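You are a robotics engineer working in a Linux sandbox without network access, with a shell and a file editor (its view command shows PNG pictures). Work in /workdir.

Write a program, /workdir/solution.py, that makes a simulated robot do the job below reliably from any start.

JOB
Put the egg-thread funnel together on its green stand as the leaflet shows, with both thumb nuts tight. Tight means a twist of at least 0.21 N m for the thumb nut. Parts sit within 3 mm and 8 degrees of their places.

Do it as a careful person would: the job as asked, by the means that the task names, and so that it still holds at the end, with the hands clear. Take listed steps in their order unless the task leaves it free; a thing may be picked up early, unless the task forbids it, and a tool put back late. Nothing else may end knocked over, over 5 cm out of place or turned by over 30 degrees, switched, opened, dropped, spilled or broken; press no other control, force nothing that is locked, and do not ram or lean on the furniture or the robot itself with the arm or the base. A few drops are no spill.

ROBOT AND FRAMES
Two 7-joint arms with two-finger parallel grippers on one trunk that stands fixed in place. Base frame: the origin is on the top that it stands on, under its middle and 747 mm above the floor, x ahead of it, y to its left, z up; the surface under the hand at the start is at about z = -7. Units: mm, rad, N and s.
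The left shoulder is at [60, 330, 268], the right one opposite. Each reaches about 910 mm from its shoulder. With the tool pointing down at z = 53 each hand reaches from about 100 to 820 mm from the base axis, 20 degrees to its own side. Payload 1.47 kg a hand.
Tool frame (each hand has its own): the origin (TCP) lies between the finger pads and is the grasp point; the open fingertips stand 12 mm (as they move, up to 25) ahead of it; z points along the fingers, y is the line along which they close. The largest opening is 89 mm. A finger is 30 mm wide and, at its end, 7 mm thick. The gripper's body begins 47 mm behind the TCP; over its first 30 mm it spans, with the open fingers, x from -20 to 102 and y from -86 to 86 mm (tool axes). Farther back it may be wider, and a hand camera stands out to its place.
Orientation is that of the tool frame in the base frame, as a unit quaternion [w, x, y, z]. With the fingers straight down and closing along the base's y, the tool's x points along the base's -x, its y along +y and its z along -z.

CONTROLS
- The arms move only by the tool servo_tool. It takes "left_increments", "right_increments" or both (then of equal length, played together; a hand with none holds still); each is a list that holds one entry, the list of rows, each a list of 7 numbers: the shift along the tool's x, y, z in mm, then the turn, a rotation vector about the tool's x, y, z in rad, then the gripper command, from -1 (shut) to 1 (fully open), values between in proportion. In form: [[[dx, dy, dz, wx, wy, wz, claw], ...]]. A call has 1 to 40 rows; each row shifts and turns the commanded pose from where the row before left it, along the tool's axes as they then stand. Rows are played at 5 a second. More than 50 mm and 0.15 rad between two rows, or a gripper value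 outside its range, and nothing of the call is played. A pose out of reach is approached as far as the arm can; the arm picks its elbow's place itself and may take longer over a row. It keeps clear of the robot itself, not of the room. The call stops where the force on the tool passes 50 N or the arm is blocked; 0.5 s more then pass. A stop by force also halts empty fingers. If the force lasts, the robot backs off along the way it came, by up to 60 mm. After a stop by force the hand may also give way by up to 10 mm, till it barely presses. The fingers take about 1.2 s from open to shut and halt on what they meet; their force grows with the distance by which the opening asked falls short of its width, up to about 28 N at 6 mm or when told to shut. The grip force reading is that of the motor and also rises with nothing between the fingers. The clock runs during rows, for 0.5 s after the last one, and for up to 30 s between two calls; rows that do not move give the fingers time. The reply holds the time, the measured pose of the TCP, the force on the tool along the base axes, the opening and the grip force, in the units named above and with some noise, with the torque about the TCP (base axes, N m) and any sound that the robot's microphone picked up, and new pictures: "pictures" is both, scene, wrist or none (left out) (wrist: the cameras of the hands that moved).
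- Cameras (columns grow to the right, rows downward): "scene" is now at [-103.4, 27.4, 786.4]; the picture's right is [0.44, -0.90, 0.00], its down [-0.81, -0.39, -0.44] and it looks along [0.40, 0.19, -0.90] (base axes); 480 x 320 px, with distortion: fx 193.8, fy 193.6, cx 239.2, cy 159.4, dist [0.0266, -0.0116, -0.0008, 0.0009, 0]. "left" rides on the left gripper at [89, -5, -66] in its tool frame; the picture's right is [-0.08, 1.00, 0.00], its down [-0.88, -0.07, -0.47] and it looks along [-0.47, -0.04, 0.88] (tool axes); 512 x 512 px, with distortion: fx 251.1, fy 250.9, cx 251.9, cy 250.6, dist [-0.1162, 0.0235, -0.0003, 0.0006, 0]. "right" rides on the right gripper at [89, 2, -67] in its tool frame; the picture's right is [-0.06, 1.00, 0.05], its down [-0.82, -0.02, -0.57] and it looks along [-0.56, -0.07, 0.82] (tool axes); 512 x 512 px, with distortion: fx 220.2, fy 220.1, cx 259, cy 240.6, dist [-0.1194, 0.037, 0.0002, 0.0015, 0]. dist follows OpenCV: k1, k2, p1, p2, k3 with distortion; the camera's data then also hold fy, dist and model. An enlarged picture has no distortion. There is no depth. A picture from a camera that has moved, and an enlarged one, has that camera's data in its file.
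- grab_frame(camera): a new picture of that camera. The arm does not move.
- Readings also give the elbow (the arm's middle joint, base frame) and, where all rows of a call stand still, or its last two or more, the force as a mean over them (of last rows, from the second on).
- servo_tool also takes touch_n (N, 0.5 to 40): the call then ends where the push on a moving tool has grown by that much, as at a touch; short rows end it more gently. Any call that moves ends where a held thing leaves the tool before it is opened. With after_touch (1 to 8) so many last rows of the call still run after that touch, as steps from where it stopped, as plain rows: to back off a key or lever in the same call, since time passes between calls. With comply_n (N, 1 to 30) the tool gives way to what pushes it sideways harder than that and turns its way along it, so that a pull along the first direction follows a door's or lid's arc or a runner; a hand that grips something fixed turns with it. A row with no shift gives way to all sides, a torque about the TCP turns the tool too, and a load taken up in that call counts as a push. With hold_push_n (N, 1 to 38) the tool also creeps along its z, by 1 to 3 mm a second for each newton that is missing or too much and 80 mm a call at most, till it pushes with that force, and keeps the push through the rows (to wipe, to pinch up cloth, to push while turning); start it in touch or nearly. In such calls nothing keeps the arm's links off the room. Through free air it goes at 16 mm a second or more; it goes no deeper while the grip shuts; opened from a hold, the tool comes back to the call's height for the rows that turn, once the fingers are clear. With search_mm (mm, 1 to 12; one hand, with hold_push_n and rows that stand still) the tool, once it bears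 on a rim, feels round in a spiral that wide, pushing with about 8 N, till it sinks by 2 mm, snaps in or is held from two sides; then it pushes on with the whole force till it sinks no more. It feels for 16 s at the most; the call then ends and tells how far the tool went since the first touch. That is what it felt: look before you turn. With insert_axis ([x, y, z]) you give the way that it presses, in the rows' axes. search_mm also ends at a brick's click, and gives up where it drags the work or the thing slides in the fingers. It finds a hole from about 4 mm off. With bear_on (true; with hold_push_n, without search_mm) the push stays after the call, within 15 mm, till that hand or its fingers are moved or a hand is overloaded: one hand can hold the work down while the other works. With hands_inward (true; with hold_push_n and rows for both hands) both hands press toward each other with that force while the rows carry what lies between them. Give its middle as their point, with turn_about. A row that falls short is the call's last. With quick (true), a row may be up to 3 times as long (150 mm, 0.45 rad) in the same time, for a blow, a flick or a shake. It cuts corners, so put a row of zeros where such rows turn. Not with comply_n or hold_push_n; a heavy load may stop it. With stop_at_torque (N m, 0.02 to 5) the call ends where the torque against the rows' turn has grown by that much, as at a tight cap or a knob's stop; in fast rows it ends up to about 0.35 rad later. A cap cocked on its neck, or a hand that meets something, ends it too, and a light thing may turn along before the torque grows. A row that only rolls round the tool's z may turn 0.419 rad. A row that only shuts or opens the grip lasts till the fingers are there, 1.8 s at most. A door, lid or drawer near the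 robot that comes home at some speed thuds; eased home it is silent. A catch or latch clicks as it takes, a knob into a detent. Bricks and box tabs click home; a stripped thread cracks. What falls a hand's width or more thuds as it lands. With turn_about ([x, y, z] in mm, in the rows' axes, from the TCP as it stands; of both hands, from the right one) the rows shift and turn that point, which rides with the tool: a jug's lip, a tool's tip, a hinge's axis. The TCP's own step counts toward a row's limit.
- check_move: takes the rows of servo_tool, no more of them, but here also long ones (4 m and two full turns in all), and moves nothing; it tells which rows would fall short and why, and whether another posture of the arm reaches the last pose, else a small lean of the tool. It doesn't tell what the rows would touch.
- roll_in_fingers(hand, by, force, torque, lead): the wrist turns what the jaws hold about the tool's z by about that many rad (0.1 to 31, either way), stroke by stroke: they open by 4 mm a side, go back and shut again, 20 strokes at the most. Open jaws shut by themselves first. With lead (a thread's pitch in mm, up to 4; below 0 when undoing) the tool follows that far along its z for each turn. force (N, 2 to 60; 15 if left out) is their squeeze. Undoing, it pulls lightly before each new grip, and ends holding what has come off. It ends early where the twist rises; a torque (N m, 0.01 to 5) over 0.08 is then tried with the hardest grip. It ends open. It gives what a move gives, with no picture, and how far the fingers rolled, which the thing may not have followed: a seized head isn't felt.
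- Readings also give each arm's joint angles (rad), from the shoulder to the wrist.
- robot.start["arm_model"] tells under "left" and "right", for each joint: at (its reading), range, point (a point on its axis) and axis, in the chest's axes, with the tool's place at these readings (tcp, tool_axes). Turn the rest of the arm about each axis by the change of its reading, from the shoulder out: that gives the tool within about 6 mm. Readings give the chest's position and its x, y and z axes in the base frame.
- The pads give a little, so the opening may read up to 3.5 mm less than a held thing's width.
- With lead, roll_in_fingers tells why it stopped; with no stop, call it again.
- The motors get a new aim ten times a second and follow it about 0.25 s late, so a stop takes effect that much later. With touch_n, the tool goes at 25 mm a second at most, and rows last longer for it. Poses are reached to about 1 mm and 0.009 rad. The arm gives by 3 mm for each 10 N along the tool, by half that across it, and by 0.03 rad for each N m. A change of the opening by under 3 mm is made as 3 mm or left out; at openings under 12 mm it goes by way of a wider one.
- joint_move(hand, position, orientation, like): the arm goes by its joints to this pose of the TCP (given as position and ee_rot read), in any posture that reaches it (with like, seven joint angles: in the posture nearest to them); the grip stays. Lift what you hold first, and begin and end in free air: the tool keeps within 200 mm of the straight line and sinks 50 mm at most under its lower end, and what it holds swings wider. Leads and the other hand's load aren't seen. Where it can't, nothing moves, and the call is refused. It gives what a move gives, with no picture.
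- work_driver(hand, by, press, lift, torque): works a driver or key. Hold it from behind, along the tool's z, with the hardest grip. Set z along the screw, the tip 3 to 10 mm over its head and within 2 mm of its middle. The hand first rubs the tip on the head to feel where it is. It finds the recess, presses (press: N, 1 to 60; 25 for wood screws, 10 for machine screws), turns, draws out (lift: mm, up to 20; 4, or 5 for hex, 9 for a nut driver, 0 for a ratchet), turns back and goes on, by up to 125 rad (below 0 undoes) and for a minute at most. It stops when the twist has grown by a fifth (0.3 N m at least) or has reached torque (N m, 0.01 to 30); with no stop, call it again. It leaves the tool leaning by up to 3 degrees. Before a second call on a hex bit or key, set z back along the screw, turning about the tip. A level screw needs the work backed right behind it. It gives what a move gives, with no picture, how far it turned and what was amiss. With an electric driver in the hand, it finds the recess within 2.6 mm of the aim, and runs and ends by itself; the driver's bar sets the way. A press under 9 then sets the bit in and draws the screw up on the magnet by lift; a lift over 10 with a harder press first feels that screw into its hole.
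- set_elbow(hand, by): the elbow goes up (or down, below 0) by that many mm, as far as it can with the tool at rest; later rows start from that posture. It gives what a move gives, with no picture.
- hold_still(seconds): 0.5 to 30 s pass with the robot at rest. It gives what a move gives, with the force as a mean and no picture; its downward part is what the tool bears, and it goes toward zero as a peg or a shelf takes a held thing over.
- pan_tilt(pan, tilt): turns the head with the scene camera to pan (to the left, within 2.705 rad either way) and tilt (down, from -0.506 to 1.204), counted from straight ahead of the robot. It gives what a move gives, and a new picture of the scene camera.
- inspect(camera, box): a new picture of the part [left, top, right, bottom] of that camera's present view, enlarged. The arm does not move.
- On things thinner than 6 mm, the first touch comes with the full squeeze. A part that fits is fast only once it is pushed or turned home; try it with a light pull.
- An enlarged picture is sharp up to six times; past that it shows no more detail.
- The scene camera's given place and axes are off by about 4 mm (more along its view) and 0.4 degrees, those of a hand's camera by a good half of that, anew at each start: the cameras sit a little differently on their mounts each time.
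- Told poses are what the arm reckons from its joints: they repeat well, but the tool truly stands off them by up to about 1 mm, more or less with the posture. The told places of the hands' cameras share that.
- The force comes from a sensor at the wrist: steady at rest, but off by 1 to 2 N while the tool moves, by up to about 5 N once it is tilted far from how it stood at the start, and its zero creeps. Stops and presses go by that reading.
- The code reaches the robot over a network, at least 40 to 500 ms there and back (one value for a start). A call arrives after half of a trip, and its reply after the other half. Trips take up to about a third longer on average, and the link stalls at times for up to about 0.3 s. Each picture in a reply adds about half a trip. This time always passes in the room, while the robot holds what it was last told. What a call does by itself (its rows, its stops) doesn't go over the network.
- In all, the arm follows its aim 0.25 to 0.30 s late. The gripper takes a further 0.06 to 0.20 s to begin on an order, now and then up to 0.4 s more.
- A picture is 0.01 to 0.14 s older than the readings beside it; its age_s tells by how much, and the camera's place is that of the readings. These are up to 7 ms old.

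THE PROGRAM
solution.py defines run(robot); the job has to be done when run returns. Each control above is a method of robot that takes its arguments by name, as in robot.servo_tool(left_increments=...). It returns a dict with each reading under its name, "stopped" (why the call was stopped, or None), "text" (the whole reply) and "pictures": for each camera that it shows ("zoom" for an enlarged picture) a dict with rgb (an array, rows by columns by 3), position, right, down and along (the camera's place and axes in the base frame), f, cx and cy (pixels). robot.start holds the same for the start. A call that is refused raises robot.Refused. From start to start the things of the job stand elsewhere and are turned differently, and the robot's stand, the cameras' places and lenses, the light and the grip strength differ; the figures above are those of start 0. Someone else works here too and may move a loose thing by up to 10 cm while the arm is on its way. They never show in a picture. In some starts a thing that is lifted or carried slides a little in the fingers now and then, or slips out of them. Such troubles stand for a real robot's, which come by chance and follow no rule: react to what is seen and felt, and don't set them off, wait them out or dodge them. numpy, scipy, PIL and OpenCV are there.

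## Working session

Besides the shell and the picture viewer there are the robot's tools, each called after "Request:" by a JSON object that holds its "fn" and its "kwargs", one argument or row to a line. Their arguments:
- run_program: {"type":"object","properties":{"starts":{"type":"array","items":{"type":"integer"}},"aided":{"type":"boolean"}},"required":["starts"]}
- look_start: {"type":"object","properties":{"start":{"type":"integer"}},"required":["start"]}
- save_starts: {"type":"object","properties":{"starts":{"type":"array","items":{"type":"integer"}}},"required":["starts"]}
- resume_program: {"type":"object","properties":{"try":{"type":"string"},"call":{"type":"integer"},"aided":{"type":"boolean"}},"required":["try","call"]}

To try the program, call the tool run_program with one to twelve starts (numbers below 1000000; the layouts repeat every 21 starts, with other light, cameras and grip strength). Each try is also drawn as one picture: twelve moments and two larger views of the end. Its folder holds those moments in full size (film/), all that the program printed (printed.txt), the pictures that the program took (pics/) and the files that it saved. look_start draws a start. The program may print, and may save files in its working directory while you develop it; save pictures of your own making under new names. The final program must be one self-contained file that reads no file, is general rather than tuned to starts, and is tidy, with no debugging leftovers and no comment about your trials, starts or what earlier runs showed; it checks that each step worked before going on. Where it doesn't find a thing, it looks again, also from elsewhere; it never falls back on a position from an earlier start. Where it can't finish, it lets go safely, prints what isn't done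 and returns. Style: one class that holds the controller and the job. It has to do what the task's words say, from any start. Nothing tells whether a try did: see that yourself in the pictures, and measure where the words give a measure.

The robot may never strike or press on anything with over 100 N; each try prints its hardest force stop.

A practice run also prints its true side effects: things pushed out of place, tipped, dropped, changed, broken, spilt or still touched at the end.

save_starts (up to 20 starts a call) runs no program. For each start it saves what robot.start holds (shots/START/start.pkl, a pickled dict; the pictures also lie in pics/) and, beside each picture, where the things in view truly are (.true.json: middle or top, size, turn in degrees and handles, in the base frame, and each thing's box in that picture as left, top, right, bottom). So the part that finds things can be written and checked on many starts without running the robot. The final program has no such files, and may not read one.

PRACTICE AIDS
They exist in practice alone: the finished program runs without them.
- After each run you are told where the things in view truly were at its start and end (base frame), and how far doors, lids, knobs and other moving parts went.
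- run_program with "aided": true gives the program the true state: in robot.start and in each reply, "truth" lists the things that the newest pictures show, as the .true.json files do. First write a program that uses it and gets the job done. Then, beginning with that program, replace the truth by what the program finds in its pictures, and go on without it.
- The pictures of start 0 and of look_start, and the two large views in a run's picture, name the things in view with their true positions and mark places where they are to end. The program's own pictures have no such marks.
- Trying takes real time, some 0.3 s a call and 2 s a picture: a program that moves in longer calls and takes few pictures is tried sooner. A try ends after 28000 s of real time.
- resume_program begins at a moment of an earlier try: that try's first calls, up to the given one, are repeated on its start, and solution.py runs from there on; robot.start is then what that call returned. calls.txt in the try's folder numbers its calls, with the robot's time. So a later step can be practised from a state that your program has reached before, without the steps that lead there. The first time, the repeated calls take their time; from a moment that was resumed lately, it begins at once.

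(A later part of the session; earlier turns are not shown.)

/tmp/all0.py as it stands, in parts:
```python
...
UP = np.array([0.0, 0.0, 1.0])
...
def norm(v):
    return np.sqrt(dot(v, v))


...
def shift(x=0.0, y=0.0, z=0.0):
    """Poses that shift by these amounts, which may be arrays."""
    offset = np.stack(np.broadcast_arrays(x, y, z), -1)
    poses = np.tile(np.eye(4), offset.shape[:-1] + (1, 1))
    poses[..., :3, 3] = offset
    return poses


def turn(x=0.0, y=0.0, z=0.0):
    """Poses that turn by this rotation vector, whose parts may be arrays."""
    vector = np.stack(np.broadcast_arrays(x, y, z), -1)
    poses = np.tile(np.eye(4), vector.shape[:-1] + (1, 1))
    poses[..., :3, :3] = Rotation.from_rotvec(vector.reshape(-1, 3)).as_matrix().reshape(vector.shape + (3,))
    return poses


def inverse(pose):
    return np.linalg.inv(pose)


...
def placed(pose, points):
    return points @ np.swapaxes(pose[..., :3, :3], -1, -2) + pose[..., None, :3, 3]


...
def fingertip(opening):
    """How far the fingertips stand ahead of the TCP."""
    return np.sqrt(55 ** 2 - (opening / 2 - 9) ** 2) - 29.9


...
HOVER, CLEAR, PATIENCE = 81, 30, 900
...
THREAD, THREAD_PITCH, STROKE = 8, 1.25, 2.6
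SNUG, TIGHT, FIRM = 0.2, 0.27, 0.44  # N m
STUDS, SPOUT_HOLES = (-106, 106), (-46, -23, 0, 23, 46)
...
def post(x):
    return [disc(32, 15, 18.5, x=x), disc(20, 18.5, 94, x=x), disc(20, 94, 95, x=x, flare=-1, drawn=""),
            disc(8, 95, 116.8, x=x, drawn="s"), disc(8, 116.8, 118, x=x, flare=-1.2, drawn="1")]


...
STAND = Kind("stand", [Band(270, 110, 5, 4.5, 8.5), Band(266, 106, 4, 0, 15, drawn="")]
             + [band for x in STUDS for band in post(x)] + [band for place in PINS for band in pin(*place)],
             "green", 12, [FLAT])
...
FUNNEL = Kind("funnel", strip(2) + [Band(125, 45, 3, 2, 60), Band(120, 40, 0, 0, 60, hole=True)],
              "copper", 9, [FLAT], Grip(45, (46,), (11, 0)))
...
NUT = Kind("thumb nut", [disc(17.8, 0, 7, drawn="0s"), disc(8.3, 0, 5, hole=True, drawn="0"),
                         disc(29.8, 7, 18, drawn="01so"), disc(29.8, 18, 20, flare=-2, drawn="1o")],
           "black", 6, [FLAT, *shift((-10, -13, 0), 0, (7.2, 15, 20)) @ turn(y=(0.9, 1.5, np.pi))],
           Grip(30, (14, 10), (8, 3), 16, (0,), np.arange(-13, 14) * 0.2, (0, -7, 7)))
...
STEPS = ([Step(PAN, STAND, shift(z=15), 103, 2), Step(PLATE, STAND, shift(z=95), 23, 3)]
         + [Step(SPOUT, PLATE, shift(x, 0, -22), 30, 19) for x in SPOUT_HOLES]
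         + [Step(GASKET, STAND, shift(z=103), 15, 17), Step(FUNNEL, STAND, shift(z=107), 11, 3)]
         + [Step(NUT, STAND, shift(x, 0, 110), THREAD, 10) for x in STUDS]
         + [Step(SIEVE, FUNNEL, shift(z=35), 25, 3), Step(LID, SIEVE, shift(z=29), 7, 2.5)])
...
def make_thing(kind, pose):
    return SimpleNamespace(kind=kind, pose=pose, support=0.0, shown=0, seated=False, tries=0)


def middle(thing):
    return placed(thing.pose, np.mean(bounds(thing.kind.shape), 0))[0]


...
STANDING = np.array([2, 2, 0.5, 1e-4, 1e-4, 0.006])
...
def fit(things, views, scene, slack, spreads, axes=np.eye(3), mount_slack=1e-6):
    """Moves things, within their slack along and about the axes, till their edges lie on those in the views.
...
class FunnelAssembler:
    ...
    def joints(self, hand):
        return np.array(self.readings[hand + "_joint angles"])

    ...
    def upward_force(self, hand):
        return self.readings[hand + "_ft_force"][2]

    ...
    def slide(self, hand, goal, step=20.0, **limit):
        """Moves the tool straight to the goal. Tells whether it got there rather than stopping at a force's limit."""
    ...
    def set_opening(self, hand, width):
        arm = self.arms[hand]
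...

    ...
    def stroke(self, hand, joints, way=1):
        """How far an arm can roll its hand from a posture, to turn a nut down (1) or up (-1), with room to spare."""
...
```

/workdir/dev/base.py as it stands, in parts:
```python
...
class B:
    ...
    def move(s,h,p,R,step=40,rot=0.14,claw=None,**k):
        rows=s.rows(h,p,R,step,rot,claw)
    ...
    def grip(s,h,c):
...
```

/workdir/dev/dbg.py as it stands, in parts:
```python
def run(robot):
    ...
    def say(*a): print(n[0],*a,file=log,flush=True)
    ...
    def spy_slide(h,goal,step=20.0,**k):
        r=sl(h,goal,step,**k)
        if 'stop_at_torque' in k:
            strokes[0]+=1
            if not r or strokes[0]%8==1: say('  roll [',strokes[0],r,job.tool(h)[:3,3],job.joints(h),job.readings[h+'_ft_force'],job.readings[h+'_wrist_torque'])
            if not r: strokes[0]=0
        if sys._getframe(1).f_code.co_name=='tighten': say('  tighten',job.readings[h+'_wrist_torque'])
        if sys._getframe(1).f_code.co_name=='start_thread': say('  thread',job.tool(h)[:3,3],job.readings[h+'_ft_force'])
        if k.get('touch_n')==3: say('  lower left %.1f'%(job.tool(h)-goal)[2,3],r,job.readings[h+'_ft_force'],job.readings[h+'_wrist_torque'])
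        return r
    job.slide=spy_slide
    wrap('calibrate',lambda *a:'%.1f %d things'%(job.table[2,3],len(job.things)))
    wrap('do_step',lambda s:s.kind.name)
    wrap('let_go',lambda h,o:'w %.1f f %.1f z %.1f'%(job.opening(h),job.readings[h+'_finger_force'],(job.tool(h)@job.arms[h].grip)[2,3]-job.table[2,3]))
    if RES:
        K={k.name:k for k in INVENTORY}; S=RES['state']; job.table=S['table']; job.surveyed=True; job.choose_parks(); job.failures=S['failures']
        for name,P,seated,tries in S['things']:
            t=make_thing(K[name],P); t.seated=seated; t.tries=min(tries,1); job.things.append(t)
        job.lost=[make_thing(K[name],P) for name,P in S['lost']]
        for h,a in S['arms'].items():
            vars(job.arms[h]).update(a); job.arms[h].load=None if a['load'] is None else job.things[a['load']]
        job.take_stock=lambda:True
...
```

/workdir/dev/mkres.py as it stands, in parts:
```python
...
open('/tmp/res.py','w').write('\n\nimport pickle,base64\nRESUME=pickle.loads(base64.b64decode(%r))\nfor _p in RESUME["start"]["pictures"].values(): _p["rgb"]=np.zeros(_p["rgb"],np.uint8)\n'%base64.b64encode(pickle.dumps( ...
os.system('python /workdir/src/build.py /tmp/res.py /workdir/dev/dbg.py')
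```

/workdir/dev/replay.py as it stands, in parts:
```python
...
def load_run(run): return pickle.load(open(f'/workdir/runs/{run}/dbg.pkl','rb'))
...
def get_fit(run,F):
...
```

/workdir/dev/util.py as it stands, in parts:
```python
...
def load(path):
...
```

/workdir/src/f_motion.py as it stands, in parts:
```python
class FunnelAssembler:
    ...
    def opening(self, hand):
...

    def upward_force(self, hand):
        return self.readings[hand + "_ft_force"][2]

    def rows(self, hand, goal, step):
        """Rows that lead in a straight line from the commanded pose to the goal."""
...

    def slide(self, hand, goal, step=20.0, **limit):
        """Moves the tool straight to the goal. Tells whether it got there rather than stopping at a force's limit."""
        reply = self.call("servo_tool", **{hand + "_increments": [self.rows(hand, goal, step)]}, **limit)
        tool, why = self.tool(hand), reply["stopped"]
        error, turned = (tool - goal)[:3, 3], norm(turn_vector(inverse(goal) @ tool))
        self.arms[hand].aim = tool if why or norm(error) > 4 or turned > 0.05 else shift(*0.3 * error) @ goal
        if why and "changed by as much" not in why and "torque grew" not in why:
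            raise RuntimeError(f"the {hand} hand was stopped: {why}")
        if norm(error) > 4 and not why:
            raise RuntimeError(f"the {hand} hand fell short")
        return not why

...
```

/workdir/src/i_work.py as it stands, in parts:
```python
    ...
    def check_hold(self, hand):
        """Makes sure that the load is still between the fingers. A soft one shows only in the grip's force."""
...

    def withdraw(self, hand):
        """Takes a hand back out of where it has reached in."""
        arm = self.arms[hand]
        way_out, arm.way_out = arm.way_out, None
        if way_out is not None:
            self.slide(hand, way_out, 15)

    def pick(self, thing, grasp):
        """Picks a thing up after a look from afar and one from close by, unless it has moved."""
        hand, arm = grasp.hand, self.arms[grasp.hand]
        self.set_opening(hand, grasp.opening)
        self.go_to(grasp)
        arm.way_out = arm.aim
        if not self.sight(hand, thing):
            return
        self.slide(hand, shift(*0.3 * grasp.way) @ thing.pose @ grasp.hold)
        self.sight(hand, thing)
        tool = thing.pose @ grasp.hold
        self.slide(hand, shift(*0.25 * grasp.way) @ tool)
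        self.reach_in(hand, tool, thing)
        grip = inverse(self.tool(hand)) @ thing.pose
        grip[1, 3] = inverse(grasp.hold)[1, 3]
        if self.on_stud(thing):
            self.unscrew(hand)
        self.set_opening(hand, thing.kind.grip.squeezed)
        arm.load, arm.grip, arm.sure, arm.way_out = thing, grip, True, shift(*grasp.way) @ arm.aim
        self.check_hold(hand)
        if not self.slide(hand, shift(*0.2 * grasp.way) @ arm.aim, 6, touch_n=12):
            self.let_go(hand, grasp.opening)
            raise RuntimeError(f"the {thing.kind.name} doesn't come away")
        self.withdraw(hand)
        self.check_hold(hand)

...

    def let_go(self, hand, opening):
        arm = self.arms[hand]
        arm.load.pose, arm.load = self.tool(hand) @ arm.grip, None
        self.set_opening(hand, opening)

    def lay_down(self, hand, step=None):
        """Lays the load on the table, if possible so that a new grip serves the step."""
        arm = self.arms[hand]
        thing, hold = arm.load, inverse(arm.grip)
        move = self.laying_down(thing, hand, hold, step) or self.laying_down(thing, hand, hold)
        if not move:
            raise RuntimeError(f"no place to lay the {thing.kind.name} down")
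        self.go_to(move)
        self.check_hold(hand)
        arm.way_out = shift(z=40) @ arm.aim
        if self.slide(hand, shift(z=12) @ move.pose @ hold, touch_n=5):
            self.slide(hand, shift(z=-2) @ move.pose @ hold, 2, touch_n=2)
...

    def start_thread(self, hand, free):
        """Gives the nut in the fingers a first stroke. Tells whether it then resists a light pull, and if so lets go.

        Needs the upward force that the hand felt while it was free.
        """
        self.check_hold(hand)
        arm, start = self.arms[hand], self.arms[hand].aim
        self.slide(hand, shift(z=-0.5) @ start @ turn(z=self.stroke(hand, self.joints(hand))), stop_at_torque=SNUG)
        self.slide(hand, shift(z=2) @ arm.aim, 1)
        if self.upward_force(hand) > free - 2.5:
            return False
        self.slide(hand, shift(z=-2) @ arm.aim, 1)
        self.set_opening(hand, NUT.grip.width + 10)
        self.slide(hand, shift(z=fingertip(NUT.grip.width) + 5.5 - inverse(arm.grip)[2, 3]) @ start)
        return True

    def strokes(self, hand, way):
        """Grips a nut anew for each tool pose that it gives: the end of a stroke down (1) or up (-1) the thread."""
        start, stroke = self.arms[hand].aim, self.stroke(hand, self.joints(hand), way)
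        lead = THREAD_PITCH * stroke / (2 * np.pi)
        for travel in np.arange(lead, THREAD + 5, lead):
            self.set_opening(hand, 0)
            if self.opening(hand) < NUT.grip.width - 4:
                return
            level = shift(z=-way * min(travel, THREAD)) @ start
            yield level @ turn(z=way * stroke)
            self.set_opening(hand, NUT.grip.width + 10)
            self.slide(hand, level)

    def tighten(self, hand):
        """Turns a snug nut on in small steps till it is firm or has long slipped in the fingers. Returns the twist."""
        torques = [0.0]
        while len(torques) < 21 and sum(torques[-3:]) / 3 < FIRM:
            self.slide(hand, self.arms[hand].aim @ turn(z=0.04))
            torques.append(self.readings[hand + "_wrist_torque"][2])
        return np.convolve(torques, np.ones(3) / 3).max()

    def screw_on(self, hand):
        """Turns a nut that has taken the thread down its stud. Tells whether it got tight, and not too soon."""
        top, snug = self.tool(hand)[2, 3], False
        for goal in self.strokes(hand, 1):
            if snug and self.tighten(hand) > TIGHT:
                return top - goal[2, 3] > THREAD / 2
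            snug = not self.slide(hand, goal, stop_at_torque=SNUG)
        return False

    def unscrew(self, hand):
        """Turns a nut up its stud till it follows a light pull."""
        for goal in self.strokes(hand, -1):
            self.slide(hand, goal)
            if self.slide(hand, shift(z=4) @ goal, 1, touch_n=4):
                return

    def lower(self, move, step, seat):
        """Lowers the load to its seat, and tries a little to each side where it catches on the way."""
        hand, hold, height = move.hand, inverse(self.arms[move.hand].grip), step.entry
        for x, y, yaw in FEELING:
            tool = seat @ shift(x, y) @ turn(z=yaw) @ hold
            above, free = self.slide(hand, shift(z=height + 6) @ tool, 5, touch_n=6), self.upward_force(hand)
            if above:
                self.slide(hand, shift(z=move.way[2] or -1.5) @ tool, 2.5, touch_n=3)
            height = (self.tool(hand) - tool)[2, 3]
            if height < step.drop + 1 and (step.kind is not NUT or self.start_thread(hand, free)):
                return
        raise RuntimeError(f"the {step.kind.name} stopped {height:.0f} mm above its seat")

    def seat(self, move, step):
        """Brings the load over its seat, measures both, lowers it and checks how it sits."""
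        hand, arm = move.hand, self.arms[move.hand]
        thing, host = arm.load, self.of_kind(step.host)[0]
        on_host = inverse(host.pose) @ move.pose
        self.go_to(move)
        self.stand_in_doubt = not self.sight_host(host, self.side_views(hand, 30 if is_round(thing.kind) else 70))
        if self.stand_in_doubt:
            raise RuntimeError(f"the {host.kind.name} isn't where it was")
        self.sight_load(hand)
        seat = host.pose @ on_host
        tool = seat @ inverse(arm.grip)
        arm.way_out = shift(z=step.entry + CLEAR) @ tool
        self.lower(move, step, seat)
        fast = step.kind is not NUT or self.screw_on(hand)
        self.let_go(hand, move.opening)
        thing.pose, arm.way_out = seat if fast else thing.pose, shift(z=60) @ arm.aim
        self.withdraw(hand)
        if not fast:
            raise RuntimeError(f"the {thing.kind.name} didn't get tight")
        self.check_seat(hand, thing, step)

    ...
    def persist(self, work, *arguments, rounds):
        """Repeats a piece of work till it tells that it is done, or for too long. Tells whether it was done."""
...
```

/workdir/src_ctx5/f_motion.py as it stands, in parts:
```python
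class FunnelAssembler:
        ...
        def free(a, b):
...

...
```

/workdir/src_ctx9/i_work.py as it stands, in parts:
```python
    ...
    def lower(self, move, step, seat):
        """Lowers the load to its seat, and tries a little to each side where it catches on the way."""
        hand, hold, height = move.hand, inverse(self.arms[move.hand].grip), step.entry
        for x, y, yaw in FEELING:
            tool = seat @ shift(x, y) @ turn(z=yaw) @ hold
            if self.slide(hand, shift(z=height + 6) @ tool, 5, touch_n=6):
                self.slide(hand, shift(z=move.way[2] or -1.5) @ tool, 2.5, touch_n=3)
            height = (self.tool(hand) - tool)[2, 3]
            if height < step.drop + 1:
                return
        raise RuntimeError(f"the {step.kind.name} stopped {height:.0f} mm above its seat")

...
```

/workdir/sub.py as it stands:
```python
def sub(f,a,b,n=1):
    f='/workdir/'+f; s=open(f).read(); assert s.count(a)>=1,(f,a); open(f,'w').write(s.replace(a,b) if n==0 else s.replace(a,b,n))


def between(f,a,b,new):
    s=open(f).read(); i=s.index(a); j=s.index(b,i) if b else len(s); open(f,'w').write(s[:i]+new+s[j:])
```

```bash
cd /workdir && export OMP_NUM_THREADS=1 OPENBLAS_NUM_THREADS=1 && cat > dev/t_stud.py <<'EOF'
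exec(open('/workdir/dev/replay.py').read())
np.set_printoptions(precision=1,suppress=True,linewidth=200)
rows=[]
for run in sorted(os.listdir('runs')):
    if run[:3] not in('034','041','044'): continue
    D=load_run(run); Fs=D['fits']
    for i,F in enumerate(Fs):
        if F['who']=='sight_load' and F['name']=='thumb nut' and F['support']>0.5:
            H=Fs[i-1]; assert H['who']=='sight_host'
            R=F['rest'][0]; b=middle(make_thing(NUT,F['after']))
            t=min([t for t in F['views'][0]['truth'] if t['name']=='thumb nut'],key=lambda t:norm(b-t['centre'])); le=(b-t['centre'])@R
            later=[np.array(t['centre']) for v in D['views'] if v['n']>F['n']+40 and v['truth'] for t in v['truth'] if t['name']=='thumb nut' and norm((b-t['centre'])[:2])<6 and t['centre'][2]<b[2]-25]
            if not later: continue
            true=later[0]
            kind,views,scene=get_fit(run,H)
            x=min(STUDS,key=lambda x:norm((placed(H['before'],np.array([x,0,118.]))[0]-true)[:2]))
            e=lambda P,z=118.:((placed(P,np.array([x,0,z]))[0]-true)@R)[:2]
            out=[le[:2],e(H['before'])]
            th=make_thing(STAND,H['before']); fit([th],views,scene,STANDING,(3,1.5,.8,.4)); out.append(e(th.pose)); P=th.pose
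            sc=[(sh,Q) for sh,Q in scene if len(sh)!=len(FUNNEL.shape) or sh[-2].z1!=60]
            th=make_thing(FUNNEL,P@shift(z=107)); fit([th],views,sc+[(STAND.shape,P)],STANDING,(3,1.5,.8,.4)); out.append(e(th.pose,11.))
            ST=STAND._replace(shape=post(x)[3:])
            th=make_thing(ST,P); fit([th],views,[(sh,P@inverse(H['before'])@Q) for sh,Q in scene],STANDING,(1.5,.8,.4)); out.append(e(th.pose))
            rows.append(np.concatenate(out)); print(run,F['n'],*out,'%.2f %d'%(th.support,th.shown))
rows=np.array(rows); np.set_printoptions(precision=2); print(rows.mean(0),rows.std(0)); d=rows[:,2:].reshape(len(rows),-1,2)-rows[:,None,:2]; print(np.sqrt((d**2).sum(-1).mean(0)),norm(d).max(0))
EOF
python dev/t_stud.py
```

```text
034_start1 424 [0.2 0.2] [0.9 0.2] [0.4 0.1] [ 0.  -0.3] [-0.5  0.1] 0.34 36
034_start1 478 [0.4 0.6] [-0.1 -0.9] [-0.8  0.5] [-0.6  0.4] [-1.1  0.3] 0.37 31
034_start11 354 [-0.3  0.2] [ 0.6 -0.6] [-0. -1.] [-0.6 -0.9] [ 0.1 -0.9] 0.41 24
034_start11 409 [0.8 0.1] [ 0. -2.] [ 0.1 -0.2] [-0.7 -0.6] [ 0.6 -0.3] 0.45 20
034_start13 377 [0.7 0.5] [ 0.3 -0.2] [-0.2 -0.5] [ 0.6 -0.4] [ 0.6 -0.3] 0.49 23
034_start13 457 [-0.2 -0. ] [0.2 0.8] [-1.3  0.6] [-1.1 -0.1] [-0.9  0.4] 0.68 24
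034_start14 345 [-0.8  0.4] [2.1 2.7] [2.  3.5] [1.9 3.3] [1.9 3.3] 0.41 11
034_start14 424 [0.1 1.3] [4.8 2.4] [0.2 0.6] [-0.4  1.1] [0.7 0.2] 0.52 22
034_start16 389 [-0.3  0.6] [ 1.5 -1. ] [-0.4 -0.6] [-0.9 -1.2] [ 0.1 -0.4] 0.73 23
034_start16 464 [-0.4 -0.2] [-0.7 -0.6] [-0.5 -0.2] [-0.3  0.3] [-0.2  0.3] 0.62 29
034_start3 439 [-0.   1.1] [0.3 0.8] [-0.4  0.5] [ 1.4 -0.2] [0.2 0.4] 0.79 27
034_start3 554 [-0.1  0.1] [-0.6  0.1] [-1.1 -0.2] [-1.5  0. ] [-0.4 -0.3] 0.65 29
041_start10 381 [ 0.7 -0.3] [ 0.4 -0. ] [-0.1  0.1] [ 0.2 -0.2] [ 0.6 -0. ] 0.72 27
041_start10 496 [-0.2  0.1] [-0.1 -0.3] [ 0.1 -0.5] [-0.2 -0.7] [-0.4 -0.5] 0.48 33
041_start12 438 [0.6 0.5] [ 0.1 -0.8] [-0.6  0.6] [1.7 1. ] [0.  0.7] 0.64 26
041_start12 528 [-0.1  0.6] [0.2 0.1] [0.2 0.2] [0.9 1. ] [0.  0.5] 0.65 29
041_start18 356 [0.5 0.3] [-0.1  0.2] [-0.5 -0.3] [-1.2 -0.3] [-0.  -0.2] 0.62 22
041_start18 445 [0.7 0.7] [ 1.2 -0.3] [-0.5  0.7] [-0.7  1.1] [-0.6  0.3] 0.53 24
041_start2 395 [ 1.1 -0.3] [ 0.2 -0.3] [-0.2 -0.2] [-1.1 -0.5] [0.3 0. ] 0.69 23
041_start2 535 [0.8 0.2] [0.3 0.1] [-0.1 -0.1] [ 0.6 -0.3] [ 0.3 -0.6] 0.57 27
041_start2 666 [0.9 0.1] [ 1.  -0.1] [ 0.1 -0.1] [2.2 0.3] [ 0.9 -0.3] 0.65 27
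041_start4 386 [0.9 0.2] [0.9 0. ] [0.3 0.5] [0. 1.] [1.  0.4] 0.62 24
041_start4 475 [ 0.2 -0.1] [1.5 0.8] [-0.1  0. ] [ 0.3 -0.1] [-0.   0.3] 0.49 24
044_start215 365 [0.4 0.6] [0.3 0.2] [-0.4  0.1] [-0.3  0.2] [-0.4  0.4] 0.68 22
044_start215 466 [-0.5  0. ] [-0.4 -1. ] [-0.  -0.2] [-0.8 -0.8] [ 0.3 -0.3] 0.56 23
044_start216 396 [-0.3 -0.6] [-0.6  0.8] [-0.5  0.2] [-1.  -0.5] [-0.   0.1] 0.53 32
044_start216 510 [ 0.4 -0.2] [-0.6  0.2] [-1.1 -0.6] [ 1.6 -1.5] [-0.1 -0.7] 0.68 28
044_start218 383 [0.3 0.2] [-0.4  0.3] [-0.5  0.5] [-0.5  0.7] [-0.3  0.1] 0.70 23
044_start218 539 [0.4 0. ] [0.9 0.6] [0.4 0.3] [0.3 0.4] [0.7 0.3] 0.76 24
044_start219 543 [0.1 0.3] [0.2 0.1] [ 0.  -0.2] [ 0.5 -0. ] [0.4 0.1] 0.48 29
044_start219 642 [-0.4  0.3] [-0.9 -0. ] [-0.8  0.6] [-1.2  0.2] [-0.5  0.6] 0.40 29
044_start224 340 [0.7 0.6] [-0.1  0.5] [-0.7  0.9] [-1.2 -0. ] [-0.7  0.7] 0.45 16
044_start224 489 [ 2.8 -0.1] [0.5 0.2] [2.2 0.1] [1.3 0.1] [2.2 0.2] 0.50 28
044_start225 381 [0.4 0.7] [0.2 0.4] [-0.8  1. ] [-1. -0.] [-0.2  0.8] 0.43 23
044_start225 485 [0.9 0.9] [ 1.1 -0.5] [-0.6  0.3] [-0.7  1.4] [0.2 0.3] 0.71 21
044_start225 662 [1.6 0.7] [0.3 0.6] [0.6 0.1] [ 1.2 -0. ] [0.4 0. ] 0.67 25
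[ 0.36  0.3   0.43  0.1  -0.15  0.2  -0.04  0.1   0.15  0.18] [0.65 0.4  0.99 0.84 0.7  0.72 1.01 0.85 0.68 0.66]
[1.48 1.19 1.39 1.05] [4.79 4.22 4.   4.05]
```

```bash
cd /workdir && python - <<'EOF'
from sub import sub, between
between('src/i_work.py','    def start_thread(self, hand, free):','    def strokes(self, hand, way):','''    def start_thread(self, hand, free):
        """Gives the nut in the fingers a first stroke, and lets go of it only if it then resists a light pull.

        Needs the upward force that the hand felt while it was free.
        """
        self.check_hold(hand)
        arm, start = self.arms[hand], self.arms[hand].aim
        self.slide(hand, shift(z=-1) @ start @ turn(z=self.stroke(hand, self.joints(hand))), stop_at_torque=SNUG)
        self.slide(hand, shift(z=2.5) @ arm.aim, 1)
        if self.upward_force(hand) > free - 2.5:
            raise RuntimeError("the thumb nut didn't take the thread")
        self.slide(hand, shift(z=-2.5) @ arm.aim, 1)
        self.set_opening(hand, NUT.grip.width + 10)
        self.slide(hand, shift(z=fingertip(NUT.grip.width) + 5.5 - inverse(arm.grip)[2, 3]) @ start)

''')
sub('src/i_work.py','''            above, free = self.slide(hand, shift(z=height + 6) @ tool, 5, touch_n=6), self.upward_force(hand)
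            if above:
                self.slide(hand, shift(z=move.way[2] or -1.5) @ tool, 2.5, touch_n=3)
            height = (self.tool(hand) - tool)[2, 3]
            if height < step.drop + 1 and (step.kind is not NUT or self.start_thread(hand, free)):
                return
''','''            if self.slide(hand, shift(z=height + 6) @ tool, 5, touch_n=6):
                self.slide(hand, shift(z=move.way[2] or -1.5) @ tool, 2.5, touch_n=3)
            height = (self.tool(hand) - tool)[2, 3]
            if height < step.drop + 1:
                return
''')
sub('src/i_work.py','''        seat = host.pose @ on_host
        tool = seat @ inverse(arm.grip)
        arm.way_out = shift(z=step.entry + CLEAR) @ tool
        self.lower(move, step, seat)
        fast = step.kind is not NUT or self.screw_on(hand)
''','''        seat, free = host.pose @ on_host, self.upward_force(hand)
        arm.way_out = shift(z=step.entry + CLEAR) @ seat @ inverse(arm.grip)
        self.lower(move, step, seat)
        fast = step.kind is not NUT or self.screw_on(hand, free)
''')
sub('src/i_work.py','''    def screw_on(self, hand):
        """Turns a nut that has taken the thread down its stud. Tells whether it got tight, and not too soon."""
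''','''    def screw_on(self, hand, free):
        """Turns the nut in the fingers down its stud. Tells whether it got tight, and not too soon."""
        self.start_thread(hand, free)
''')
EOF
cat > dev/x_start.py <<'EOF'
say('RESULT',job.persist(job.do_step,STEPS[0],rounds=4))
EOF
python dev/mkres.py 044_start225 474 dev/x_start.py
```

```text
(474, 'do_step')
```

Request:
{"fn": "resume_program", "kwargs": {
  "try": "044_start225",
  "call": 474,
  "aided": true
}}

```text
start 225: the program ran to its end; ended at 829 s after 18 calls; force stops 0; side effects: fios nut on the floor; picture: runs/047_start225/film.png
truly, at the start (base frame, mm): drip pan middle [380.0, -6.0, 3.0], turned -105.0 degrees; spout plate middle [215.0, 556.0, 12.0], turned 56.0 degrees; gasket middle [272.0, 484.0, 10.0], turned 60.0 degrees; copper funnel middle [525.0, 486.0, 20.0], turned 100.0 degrees; brass spout middle [42.0, -156.0, -4.0], turned -42.0 degrees; brass spout middle [110.0, -128.0, -4.0], turned -135.0 degrees; brass spout middle [151.0, 211.0, -4.0], turned 171.0 degrees; brass spout middle [485.0, -9.0, -4.0], turned -170.0 degrees; brass spout middle [151.0, -3.0, -4.0], turned 99.0 degrees; yolk sieve middle [486.0, -115.0, 8.0], turned -162.0 degrees; funnel lid middle [425.0, 175.0, 6.0], turned -131.0 degrees; thumb nut middle [315.0, -274.0, 0.0], turned -167.0 degrees; thumb nut middle [394.0, -230.0, 0.0], turned 100.0 degrees; funnel stand middle [288.0, 170.0, 50.0], turned -96.0 degrees; spout rack middle [249.0, -131.0, 8.0], turned -104.0 degrees; leaflet middle [655.0, 142.0, 123.0], turned -101.0 degrees
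truly, at the end (base frame, mm): drip pan middle [260.0, 100.0, 34.0], turned -103.0 degrees; spout plate middle [263.0, 108.0, 105.0], turned -103.0 degrees; gasket middle [262.0, 108.0, 111.0], turned -103.0 degrees; copper funnel middle [263.0, 114.0, 143.0], turned 77.0 degrees; brass spout middle [258.0, 86.0, 103.0], turned -75.0 degrees; brass spout middle [263.0, 108.0, 100.0], turned -65.0 degrees; brass spout middle [268.0, 130.0, 97.0], turned -68.0 degrees; brass spout middle [252.0, 64.0, 106.0], turned -180.0 degrees; brass spout middle [273.0, 152.0, 94.0], turned -58.0 degrees; yolk sieve middle [486.0, -115.0, 8.0], turned -162.0 degrees; funnel lid middle [425.0, 175.0, 6.0], turned -131.0 degrees; thumb nut middle [287.0, 213.0, 112.0], turned -155.0 degrees; thumb nut middle [-304.0, -622.0, -735.0], turned 175.0 degrees; funnel stand middle [261.0, 103.0, 66.0], turned -103.0 degrees; spout rack middle [249.0, -131.0, 8.0], turned -104.0 degrees; leaflet middle [655.0, 142.0, 123.0], turned -101.0 degrees
Trying again: the thumb nut didn't take the thread.
Trying again: the right hand fell short.
Trying again: the right arm was stopped: stopped (right hand): the held thing left the tool; the commanded pose is now the measured one.
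Trying again: the thumb nut isn't in the fingers.
calls 492 clock 828.6
```

```bash
cd /workdir && cat runs/047_start225/log.txt | cut -c1-150
```

```text
474 do_step thumb nut t 797
474 seat thumb nut p-0 ^4 t 797
484   fit sight_host stand sup 0.78 moved [1.3 0.5 0.1] [-0.  -0.   0.2] err [0.8 0.5 0.1] tilt 0.0/0
485   fit sight_load thumb nut sup 0.74 moved [-0.2  0.4  1.7] [-0.5  0.4  0. ] err [-1.7  0.3  2.2] tilt 0.5/0
487   lower left 5.4 False [-2.6, -0.8, 0.2] [0.07, -0.02, 0.03]
488   roll [ 1 True [275.1  64.8 139.7] [ 1.   0.   0.1  2.3 -0.   0.8  0.6] [-6.4, -2.0, 4.0] [-0.21, 0.0, 0.02]
488   thread [275.1  64.8 139.7] [-6.4, -2.0, 4.0]
489   thread [275.1  64.8 139.7] [-4.6, 0.6, -1.9]
489   ERROR the thumb nut didn't take the thread
489 do_step thumb nut t 820
490   ERROR the right hand fell short
490 do_step thumb nut t 824
490 seat thumb nut p-0 ^0 t 824
491   STOP joint_move stopped (right hand): the held thing left the tool; the commanded pose is now the measured one
491   SOUND heard: thud
491   ERROR the right arm was stopped: stopped (right hand): the held thing left the tool; the commanded pose is now the measured one
491 do_step thumb nut t 827
492   SOUND heard: thud, thud
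492   ERROR the thumb nut isn't in the fingers
492 RESULT False
```

```bash
cd /workdir && python - <<'EOF'
import pickle
D=pickle.load(open('runs/047_start225/dbg.pkl','rb'))
for k,S in D['states'].items():
    r=S['readings']; print(k,r['right_position'],r['right_ft_force'],r['right_wrist_torque'],r['right_grip_width'],S['arms']['right']['aim'][:3,3],S['arms']['right']['way_out'] is not None and S['arms']['right']['way_out'][:3,3])
EOF
```

```text
(474, 'do_step') [393.6, -229.2, 103.7] [-0.2, -0.6, -0.4] [0.09, -0.02, 0.01] 29.5 [ 393.7010492  -228.97446148  103.54625699] False
(474, 'seat') [393.6, -229.2, 103.7] [-0.2, -0.6, -0.4] [0.09, -0.02, 0.01] 29.5 [ 393.7010492  -228.97446148  103.54625699] False
(489, 'error') [275.1, 64.8, 139.7] [-4.6, 0.6, -1.9] [-0.13, -0.04, 0.0] 29.5 [275.835  64.947 141.401] [276.86177565  64.48139313 168.73883215]
(489, 'do_step') [275.1, 64.8, 139.7] [-4.6, 0.6, -1.9] [-0.13, -0.04, 0.0] 29.5 [275.835  64.947 141.401] [276.86177565  64.48139313 168.73883215]
(490, 'error') [275.6, 61.0, 152.9] [0.5, 7.6, -25.8] [0.08, -0.13, -0.04] 30.0 [275.6  61.  152.9] False
(490, 'do_step') [275.6, 61.0, 152.9] [0.5, 7.6, -25.8] [0.08, -0.13, -0.04] 30.0 [275.6  61.  152.9] False
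(490, 'seat') [275.6, 61.0, 152.9] [0.5, 7.6, -25.8] [0.08, -0.13, -0.04] 30.0 [275.6  61.  152.9] False
(491, 'error') [256.5, 62.7, 269.3] [-0.6, -0.7, 0.4] [0.11, -0.09, 0.0] 0.0 [256.5  62.7 269.3] False
(491, 'do_step') [256.5, 62.7, 269.3] [-0.6, -0.7, 0.4] [0.11, -0.09, 0.0] 0.0 [256.5  62.7 269.3] False
(492, 'error') [256.5, 62.7, 269.3] [-0.6, -0.6, 0.5] [0.09, -0.09, 0.0] 37.9 [256.5  62.7 269.3] False
```

```bash
cd /workdir && python - <<'EOF'
from sub import sub, between
between('src/i_work.py','    def start_thread(self, hand, free):','    def strokes(self, hand, way):','''    def comes_off(self, hand):
        """Whether the nut in the fingers follows a light pull."""
        return self.slide(hand, shift(z=6) @ self.arms[hand].aim, 1, touch_n=7)

    def start_thread(self, hand):
        """Gives the nut in the fingers a first stroke, and lets go of it only if it has taken the thread."""
        self.check_hold(hand)
        arm, start = self.arms[hand], self.arms[hand].aim
        goal = shift(z=-1) @ start @ turn(z=self.stroke(hand, self.joints(hand)))
        self.slide(hand, goal, stop_at_torque=SNUG)
        if self.comes_off(hand):
            raise RuntimeError("the thumb nut didn't take the thread")
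        self.set_opening(hand, NUT.grip.width + 10)
        self.slide(hand, shift(z=fingertip(NUT.grip.width) + 5.5 - inverse(arm.grip)[2, 3]) @ start)

''')
sub('src/i_work.py','''        seat, free = host.pose @ on_host, self.upward_force(hand)
''','''        seat = host.pose @ on_host
''')
sub('src/i_work.py','self.screw_on(hand, free)','self.screw_on(hand)')
sub('src/i_work.py','def screw_on(self, hand, free)','def screw_on(self, hand)')
sub('src/i_work.py','self.start_thread(hand, free)','self.start_thread(hand)')
sub('src/i_work.py','if self.slide(hand, shift(z=4) @ goal, 1, touch_n=4):','if self.comes_off(hand):')
sub('src/f_motion.py','''    def upward_force(self, hand):
        return self.readings[hand + "_ft_force"][2]

''','')
between('src/i_work.py','    def withdraw(self, hand):','    def pick(self, thing, grasp):','''    def let_go(self, hand, opening):
        arm = self.arms[hand]
        arm.load.pose, arm.load = self.tool(hand) @ arm.grip, None
        self.set_opening(hand, opening)

    def withdraw(self, hand):
        """Takes a hand back out of where it has reached in, but leaves a load that is stuck there."""
        arm = self.arms[hand]
        way_out, arm.way_out = arm.way_out, None
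        if way_out is not None and not self.slide(hand, way_out, 5, touch_n=12):
            if arm.load:
                self.let_go(hand, arm.load.kind.grip.width + 8)
            self.slide(hand, way_out)
            raise RuntimeError(f"the {hand} hand was held back")

''')
sub('src/i_work.py','''        if not self.slide(hand, shift(*0.2 * grasp.way) @ arm.aim, 6, touch_n=12):
            self.let_go(hand, grasp.opening)
            raise RuntimeError(f"the {thing.kind.name} doesn't come away")
''','')
s=open('src/i_work.py').read()
a='''    def let_go(self, hand, opening):
        arm = self.arms[hand]
        arm.load.pose, arm.load = self.tool(hand) @ arm.grip, None
        self.set_opening(hand, opening)

'''
i=s.rindex(a); open('src/i_work.py','w').write(s[:i]+s[i+len(a):])
sub('dev/dbg.py',"f_code.co_name=='start_thread'","f_code.co_name in('start_thread','comes_off')")
EOF
cat > dev/x_start.py <<'EOF'
G=job.lower.__func__.__globals__; F0=G['FEELING']; low=job.lower; offs=[(2,0,0),(0,2.5,0)]
def lower(m,s,seat):
    o=offs.pop(0) if offs else (0,0,0)
    say('OFFSET',o); low(m,s,shift(*o)@seat)
job.lower=lower
say('RESULT',job.persist(job.do_step,STEPS[0],rounds=6))
EOF
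python dev/mkres.py 044_start225 474 dev/x_start.py
```

```text
(474, 'do_step')
```

Request:
{"fn": "resume_program", "kwargs": {
  "try": "044_start225",
  "call": 474,
  "aided": true
}}

```text
start 225: the program ran to its end; ended at 1024 s after 99 calls; force stops 0; side effects: none; picture: runs/048_start225/film.png
truly, at the start (base frame, mm): drip pan middle [380.0, -6.0, 3.0], turned -105.0 degrees; spout plate middle [215.0, 556.0, 12.0], turned 56.0 degrees; gasket middle [272.0, 484.0, 10.0], turned 60.0 degrees; copper funnel middle [525.0, 486.0, 20.0], turned 100.0 degrees; brass spout middle [42.0, -156.0, -4.0], turned -42.0 degrees; brass spout middle [110.0, -128.0, -4.0], turned -135.0 degrees; brass spout middle [151.0, 211.0, -4.0], turned 171.0 degrees; brass spout middle [485.0, -9.0, -4.0], turned -170.0 degrees; brass spout middle [151.0, -3.0, -4.0], turned 99.0 degrees; yolk sieve middle [486.0, -115.0, 8.0], turned -162.0 degrees; funnel lid middle [425.0, 175.0, 6.0], turned -131.0 degrees; thumb nut middle [315.0, -274.0, 0.0], turned -167.0 degrees; thumb nut middle [394.0, -230.0, 0.0], turned 100.0 degrees; funnel stand middle [288.0, 170.0, 50.0], turned -96.0 degrees; spout rack middle [249.0, -131.0, 8.0], turned -104.0 degrees; leaflet middle [655.0, 142.0, 123.0], turned -101.0 degrees
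truly, at the end (base frame, mm): drip pan middle [287.0, 134.0, 17.0], turned -95.0 degrees; spout plate middle [288.0, 133.0, 89.0], turned -95.0 degrees; gasket middle [287.0, 132.0, 95.0], turned -95.0 degrees; copper funnel middle [287.0, 134.0, 127.0], turned 85.0 degrees; brass spout middle [284.0, 87.0, 84.0], turned -170.0 degrees; yolk sieve middle [486.0, -115.0, 8.0], turned -162.0 degrees; funnel lid middle [425.0, 175.0, 6.0], turned -131.0 degrees; thumb nut middle [297.0, 239.0, 110.0], turned -147.0 degrees; thumb nut middle [278.0, 28.0, 115.0], turned -19.0 degrees; funnel stand middle [287.0, 133.0, 50.0], turned -95.0 degrees; spout rack middle [249.0, -131.0, 8.0], turned -104.0 degrees; leaflet middle [655.0, 142.0, 123.0], turned -101.0 degrees
Trying again: the thumb nut didn't take the thread.
Trying again: the right hand fell short.
Trying again: the thumb nut isn't in the fingers.
Trying again: the left hand fell short.
Trying again: the left hand fell short.
Trying again: the thumb nut isn't where it was.
calls 573 clock 1023.5
```

```bash
cd /workdir && cat runs/048_start225/log.txt | cut -c1-150
```

```text
474 do_step thumb nut t 797
474 seat thumb nut p-0 ^4 t 797
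484   fit sight_host stand sup 0.78 moved [1.1 0.5 0.2] [ 0.  -0.   0.2] err [0.7 0.5 0.2] tilt 0.0/0
485   fit sight_load thumb nut sup 0.72 moved [-0.8  0.6  1.1] [-0.6  0.1 -0. ] err [-0.9  1.3  2.1] tilt 0.6/0
485 OFFSET (2, 0, 0)
487   lower left 5.1 False [-0.6, -1.0, 0.8] [0.1, -0.07, 0.01]
488   roll [ 1 True [280.1  64.2 140.9] [1.  0.  0.  2.3 0.  0.8 0.6] [0.6, -1.6, 4.4] [0.05, -0.1, 0.01]
488   thread [280.1  64.2 140.9] [0.6, -1.6, 4.4]
489   thread [279.5  63.7 145.2] [-0.6, -0.5, -0.2]
489   ERROR the thumb nut didn't take the thread
489 do_step thumb nut t 821
490 seat thumb nut p-0 ^4 t 825
498   fit sight_host stand sup 0.80 moved [-0.1 -0.   0.1] [-0. -0. -0.] err [0.6 0.5 0.4] tilt 0.0/0
499   fit sight_load thumb nut sup 0.75 moved [ 0.1 -0.7  0.5] [0.2 0.5 0. ] err [-1.   0.9  2.2] tilt 0.7/0
499 OFFSET (0, 2.5, 0)
501   lower left 5.3 False [-0.5, -0.9, 0.8] [0.11, -0.05, 0.0]
502   thread [277.5  65.9 139.6] [1.0, -5.6, 3.3]
503   thread [277.6  65.8 139.7] [1.2, -2.7, 0.4]
505   thread [275.2  68.7 142.2] [-0.4, -0.3, 0.2]
525   ERROR the right hand fell short
525 do_step thumb nut t 908
526   ERROR the thumb nut isn't in the fingers
526 do_step thumb nut t 909
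527 find_again thumb nut t 911
550   fit find_again thumb nut sup 0.49 moved [0.5 0.6 0.4] [-0.3 -0.7  0. ] err [0.3 0.5 0. ] tilt 0.4/0
550   fit find_again thumb nut sup 0.49 moved [-0.   0.   0.1] [-0.  -0.1 -0. ] err [0.3 0.6 0.1] tilt 0.4/0
550   adopt [('1.17', [277.0, 66.0, 115.0], True)] ['err [0.3 0.6 0.1] tilt 0.4/0']
550 pick thumb nut [277.3  65.6 115.1] left p0 c2.6 w46 t 963
556   fit sight thumb nut sup 0.65 moved [-1.4 -1.4  2.9] [ 0.  0. -0.] err [-1.1 -0.8  3. ] tilt 0.4/0
558   fit sight thumb nut sup 0.67 moved [-0.2  0.1 -0.4] [-0.   0.  -0.3] err [-1.3 -0.7  2.6] tilt 0.4/0
563   thread [277.6  66.2 139.2] [4.0, 1.3, 0.2]
567   ERROR the left hand fell short
567 do_step thumb nut t 1003
569   ERROR the left hand fell short
569 do_step thumb nut t 1009
569 pick thumb nut [275.7  64.3 117.6] left p-0 c3.6 w46 t 1009
573   fit sight thumb nut sup 0.26 moved [0.3 5.9 0.5] [ 0. -0.  0.] err [-1.9 42.2  3.2] tilt 0.4/0
573   ERROR the thumb nut isn't where it was
573 RESULT False
```

```bash
cd /workdir && python - <<'EOF'
import pickle
D=pickle.load(open('runs/048_start225/dbg.pkl','rb'))
for k,S in D['states'].items():
    if k[1]!='error': continue
    r=S['readings']; h='right' if k[0]<540 else 'left'; print(k,r[h+'_position'],r[h+'_ee_rot'],r[h+'_ft_force'],r[h+'_wrist_torque'],r[h+'_grip_width'],r[h+'_joint angles'])
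EOF
sed -n '500,526p' runs/048_start225/calls.txt | tr '\n' ' '
```

```text
(489, 'error') [279.5, 63.7, 145.2] [-0.007, 0.976, 0.217, 0.003] [-0.6, -0.5, -0.2] [0.09, -0.1, -0.01] 29.5 [1.042, 0.037, 0.017, 2.257, 0.007, 0.836, 0.616]
(525, 'error') [272.5, 70.6, 140.5] [0.006, 0.244, 0.97, 0.01] [-0.7, -0.6, 0.2] [0.1, -0.1, 0.0] 39.6 [0.6, 0.054, 0.489, 2.26, -0.045, 0.812, -1.531]
(526, 'error') [273.4, 70.9, 139.5] [0.006, 0.244, 0.97, 0.01] [-0.8, -0.5, 0.0] [0.08, -0.13, -0.01] 39.6 [0.6, 0.058, 0.489, 2.26, -0.047, 0.81, -1.527]
(567, 'error') [278.5, 67.5, 139.7] [0.003, 0.952, 0.307, 0.005] [10.9, 11.9, 3.1] [0.3, -0.05, -0.04] 30.0 [0.464, -0.339, 0.419, 2.63, 0.178, 0.82, 1.367]
(569, 'error') [277.0, 70.3, 212.1] [0.003, -0.556, 0.831, -0.002] [0.3, 3.6, -26.4] [-0.19, -0.02, 0.07] 30.0 [0.873, -0.436, 0.005, 2.51, -0.005, 1.065, -1.082]
(573, 'error') [276.1, 65.0, 219.4] [0.003, 0.834, 0.552, 0.002] [1.0, -0.2, -0.1] [0.04, 0.16, -0.02] 45.6 [0.813, -0.433, 0.068, 2.484, 0.03, 1.084, 2.032]
500 834.8 s servo_tool 501 836.2 s servo_tool 502 840.7 s servo_tool 503 842.7 s servo_tool 504 844.0 s servo_tool 505 848.5 s servo_tool 506 849.7 s servo_tool 507 854.2 s servo_tool 508 855.9 s servo_tool 509 860.3 s servo_tool 510 861.8 s servo_tool 511 866.3 s servo_tool 512 867.8 s servo_tool 513 872.3 s servo_tool 514 873.8 s servo_tool 515 878.3 s servo_tool 516 880.0 s servo_tool 517 884.4 s servo_tool 518 885.7 s servo_tool 519 890.2 s servo_tool 520 891.7 s servo_tool 521 896.2 s servo_tool 522 897.6 s servo_tool 523 902.1 s servo_tool 524 903.8 s servo_tool 525 908.3 s servo_tool 526 909.2 s servo_tool 
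```

```bash
cd /workdir && python - <<'EOF'
from sub import sub, between
between('src/i_work.py','    def start_thread(self, hand):','    def tighten(self, hand):','''    def start_thread(self, hand):
        """Gives the nut in the fingers a first stroke. If it has taken the thread, centres the open hand round it."""
        self.check_hold(hand)
        arm, start = self.arms[hand], self.arms[hand].aim
        turned = start @ arm.grip @ turn(z=-self.stroke(hand, self.joints(hand)))
        self.slide(hand, shift(z=-1) @ turned @ inverse(arm.grip), slack=8, stop_at_torque=SNUG)
        if self.comes_off(hand):
            raise RuntimeError("the thumb nut didn't take the thread")
        centre = (self.tool(hand) @ arm.grip)[:3, 3] + (fingertip(NUT.grip.width) + 7) * UP
        self.let_go(hand, NUT.grip.width + 10)
        self.slide(hand, shift(*centre) @ turn(z=np.arctan2(start[1, 0], start[0, 0])) @ turn(x=np.pi))

    def strokes(self, hand, way):
        """Grips a nut anew for each tool pose that it gives: the end of a stroke down (1) or up (-1) the thread.

        The hand keeps to where the stud draws it.
        """
        start, stroke = self.arms[hand].aim.copy(), self.stroke(hand, self.joints(hand), way)
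        lead = THREAD_PITCH * stroke / (2 * np.pi)
        for travel in np.arange(lead, THREAD + 5, lead):
            self.set_opening(hand, 0)
            if self.opening(hand) < NUT.grip.width - 4:
                return
            advance, gripped = shift(z=-way * min(travel, THREAD)), self.tool(hand)
            yield advance @ start @ turn(z=way * stroke)
            start[:2, 3] = (gripped + self.tool(hand))[:2, 3] / 2
            self.set_opening(hand, NUT.grip.width + 10)
            self.slide(hand, advance @ start)

''')
sub('src/i_work.py','snug = not self.slide(hand, goal, stop_at_torque=SNUG)','snug = not self.slide(hand, goal, slack=8, stop_at_torque=SNUG)')
sub('src/i_work.py','''            self.slide(hand, goal)
            if self.comes_off''','''            self.slide(hand, goal, slack=8)
            if self.comes_off''')
between('src/i_work.py','    def let_go(self, hand, opening):','    def pick(self, thing, grasp):','''    def let_go(self, hand, opening):
        arm = self.arms[hand]
        if arm.load:
            arm.load.pose, arm.load = self.tool(hand) @ arm.grip, None
        self.set_opening(hand, opening)

    def withdraw(self, hand):
        """Takes a hand back out of where it has reached in. If something holds it back, it lets go of that."""
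        arm = self.arms[hand]
        way_out, arm.way_out = arm.way_out, None
        if way_out is not None and not self.slide(hand, way_out, 5, touch_n=12):
            self.let_go(hand, self.opening(hand) + 8)
            arm.way_out = way_out
            raise RuntimeError(f"the {hand} hand was held back")

''')
sub('src/f_motion.py','''    def slide(self, hand, goal, step=20.0, **limit):
        """Moves the tool straight to the goal. Tells whether it got there rather than stopping at a force's limit."""''','''    def slide(self, hand, goal, step=20.0, slack=4.0, **limit):
        """Moves the tool straight to the goal, within a slack. Tells whether no limit of force stopped it short."""''')
sub('src/f_motion.py','why or norm(error) > 4 or turned','why or norm(error) > slack or turned')
sub('src/f_motion.py','if norm(error) > 4 and not why','if norm(error) > slack and not why')
sub('dev/dbg.py',"(job.tool(h)@job.arms[h].grip)[2,3]-job.table[2,3]))","job.tool(h)[2,3]-job.table[2,3]))")
sub('dev/dbg.py',"strokes[0]%8==1","strokes[0]%4==1")
EOF
sed -n '/def seat(self/,/# The job/p' src/i_work.py; python dev/mkres.py 044_start225 474 dev/x_start.py
```

```text
    def seat(self, move, step):
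        """Brings the load over its seat, measures both, lowers it and checks how it sits."""
        hand, arm = move.hand, self.arms[move.hand]
        thing, host = arm.load, self.of_kind(step.host)[0]
        on_host = inverse(host.pose) @ move.pose
        self.go_to(move)
        self.stand_in_doubt = not self.sight_host(host, self.side_views(hand, 30 if is_round(thing.kind) else 70))
        if self.stand_in_doubt:
            raise RuntimeError(f"the {host.kind.name} isn't where it was")
        self.sight_load(hand)
        seat = host.pose @ on_host
        arm.way_out = shift(z=step.entry + CLEAR) @ seat @ inverse(arm.grip)
        self.lower(move, step, seat)
        fast = step.kind is not NUT or self.screw_on(hand)
        self.let_go(hand, move.opening)
        thing.pose, arm.way_out = seat if fast else thing.pose, shift(z=60) @ arm.aim
        self.withdraw(hand)
        if not fast:
            raise RuntimeError(f"the {thing.kind.name} didn't get tight")
        self.check_seat(hand, thing, step)

    # The job
(474, 'do_step')
```

Request:
{"fn": "resume_program", "kwargs": {
  "try": "044_start225",
  "call": 474,
  "aided": true
}}

```text
start 225: the program ran to its end; ended at 1038 s after 110 calls; force stops 0; side effects: none; picture: runs/049_start225/film.png
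truly, at the start (base frame, mm): drip pan middle [380.0, -6.0, 3.0], turned -105.0 degrees; spout plate middle [215.0, 556.0, 12.0], turned 56.0 degrees; gasket middle [272.0, 484.0, 10.0], turned 60.0 degrees; copper funnel middle [525.0, 486.0, 20.0], turned 100.0 degrees; brass spout middle [42.0, -156.0, -4.0], turned -42.0 degrees; brass spout middle [110.0, -128.0, -4.0], turned -135.0 degrees; brass spout middle [151.0, 211.0, -4.0], turned 171.0 degrees; brass spout middle [485.0, -9.0, -4.0], turned -170.0 degrees; brass spout middle [151.0, -3.0, -4.0], turned 99.0 degrees; yolk sieve middle [486.0, -115.0, 8.0], turned -162.0 degrees; funnel lid middle [425.0, 175.0, 6.0], turned -131.0 degrees; thumb nut middle [315.0, -274.0, 0.0], turned -167.0 degrees; thumb nut middle [394.0, -230.0, 0.0], turned 100.0 degrees; funnel stand middle [288.0, 170.0, 50.0], turned -96.0 degrees; spout rack middle [249.0, -131.0, 8.0], turned -104.0 degrees; leaflet middle [655.0, 142.0, 123.0], turned -101.0 degrees
truly, at the end (base frame, mm): drip pan middle [287.0, 171.0, 17.0], turned -96.0 degrees; spout plate middle [288.0, 171.0, 89.0], turned -96.0 degrees; gasket middle [287.0, 170.0, 95.0], turned -96.0 degrees; copper funnel middle [287.0, 171.0, 127.0], turned 84.0 degrees; brass spout middle [285.0, 148.0, 84.0], turned -67.0 degrees; brass spout middle [288.0, 170.0, 84.0], turned -64.0 degrees; brass spout middle [290.0, 193.0, 84.0], turned -67.0 degrees; yolk sieve middle [486.0, -115.0, 8.0], turned -162.0 degrees; funnel lid middle [425.0, 175.0, 6.0], turned -131.0 degrees; thumb nut middle [299.0, 276.0, 110.0], turned -147.0 degrees; thumb nut middle [276.0, 65.0, 110.0], turned -77.0 degrees; funnel stand middle [287.0, 170.0, 50.0], turned -96.0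 degrees; spout rack middle [249.0, -131.0, 8.0], turned -104.0 degrees; leaflet middle [655.0, 142.0, 123.0], turned -101.0 degrees
Trying again: the thumb nut didn't take the thread.
calls 584 clock 1037.2
```

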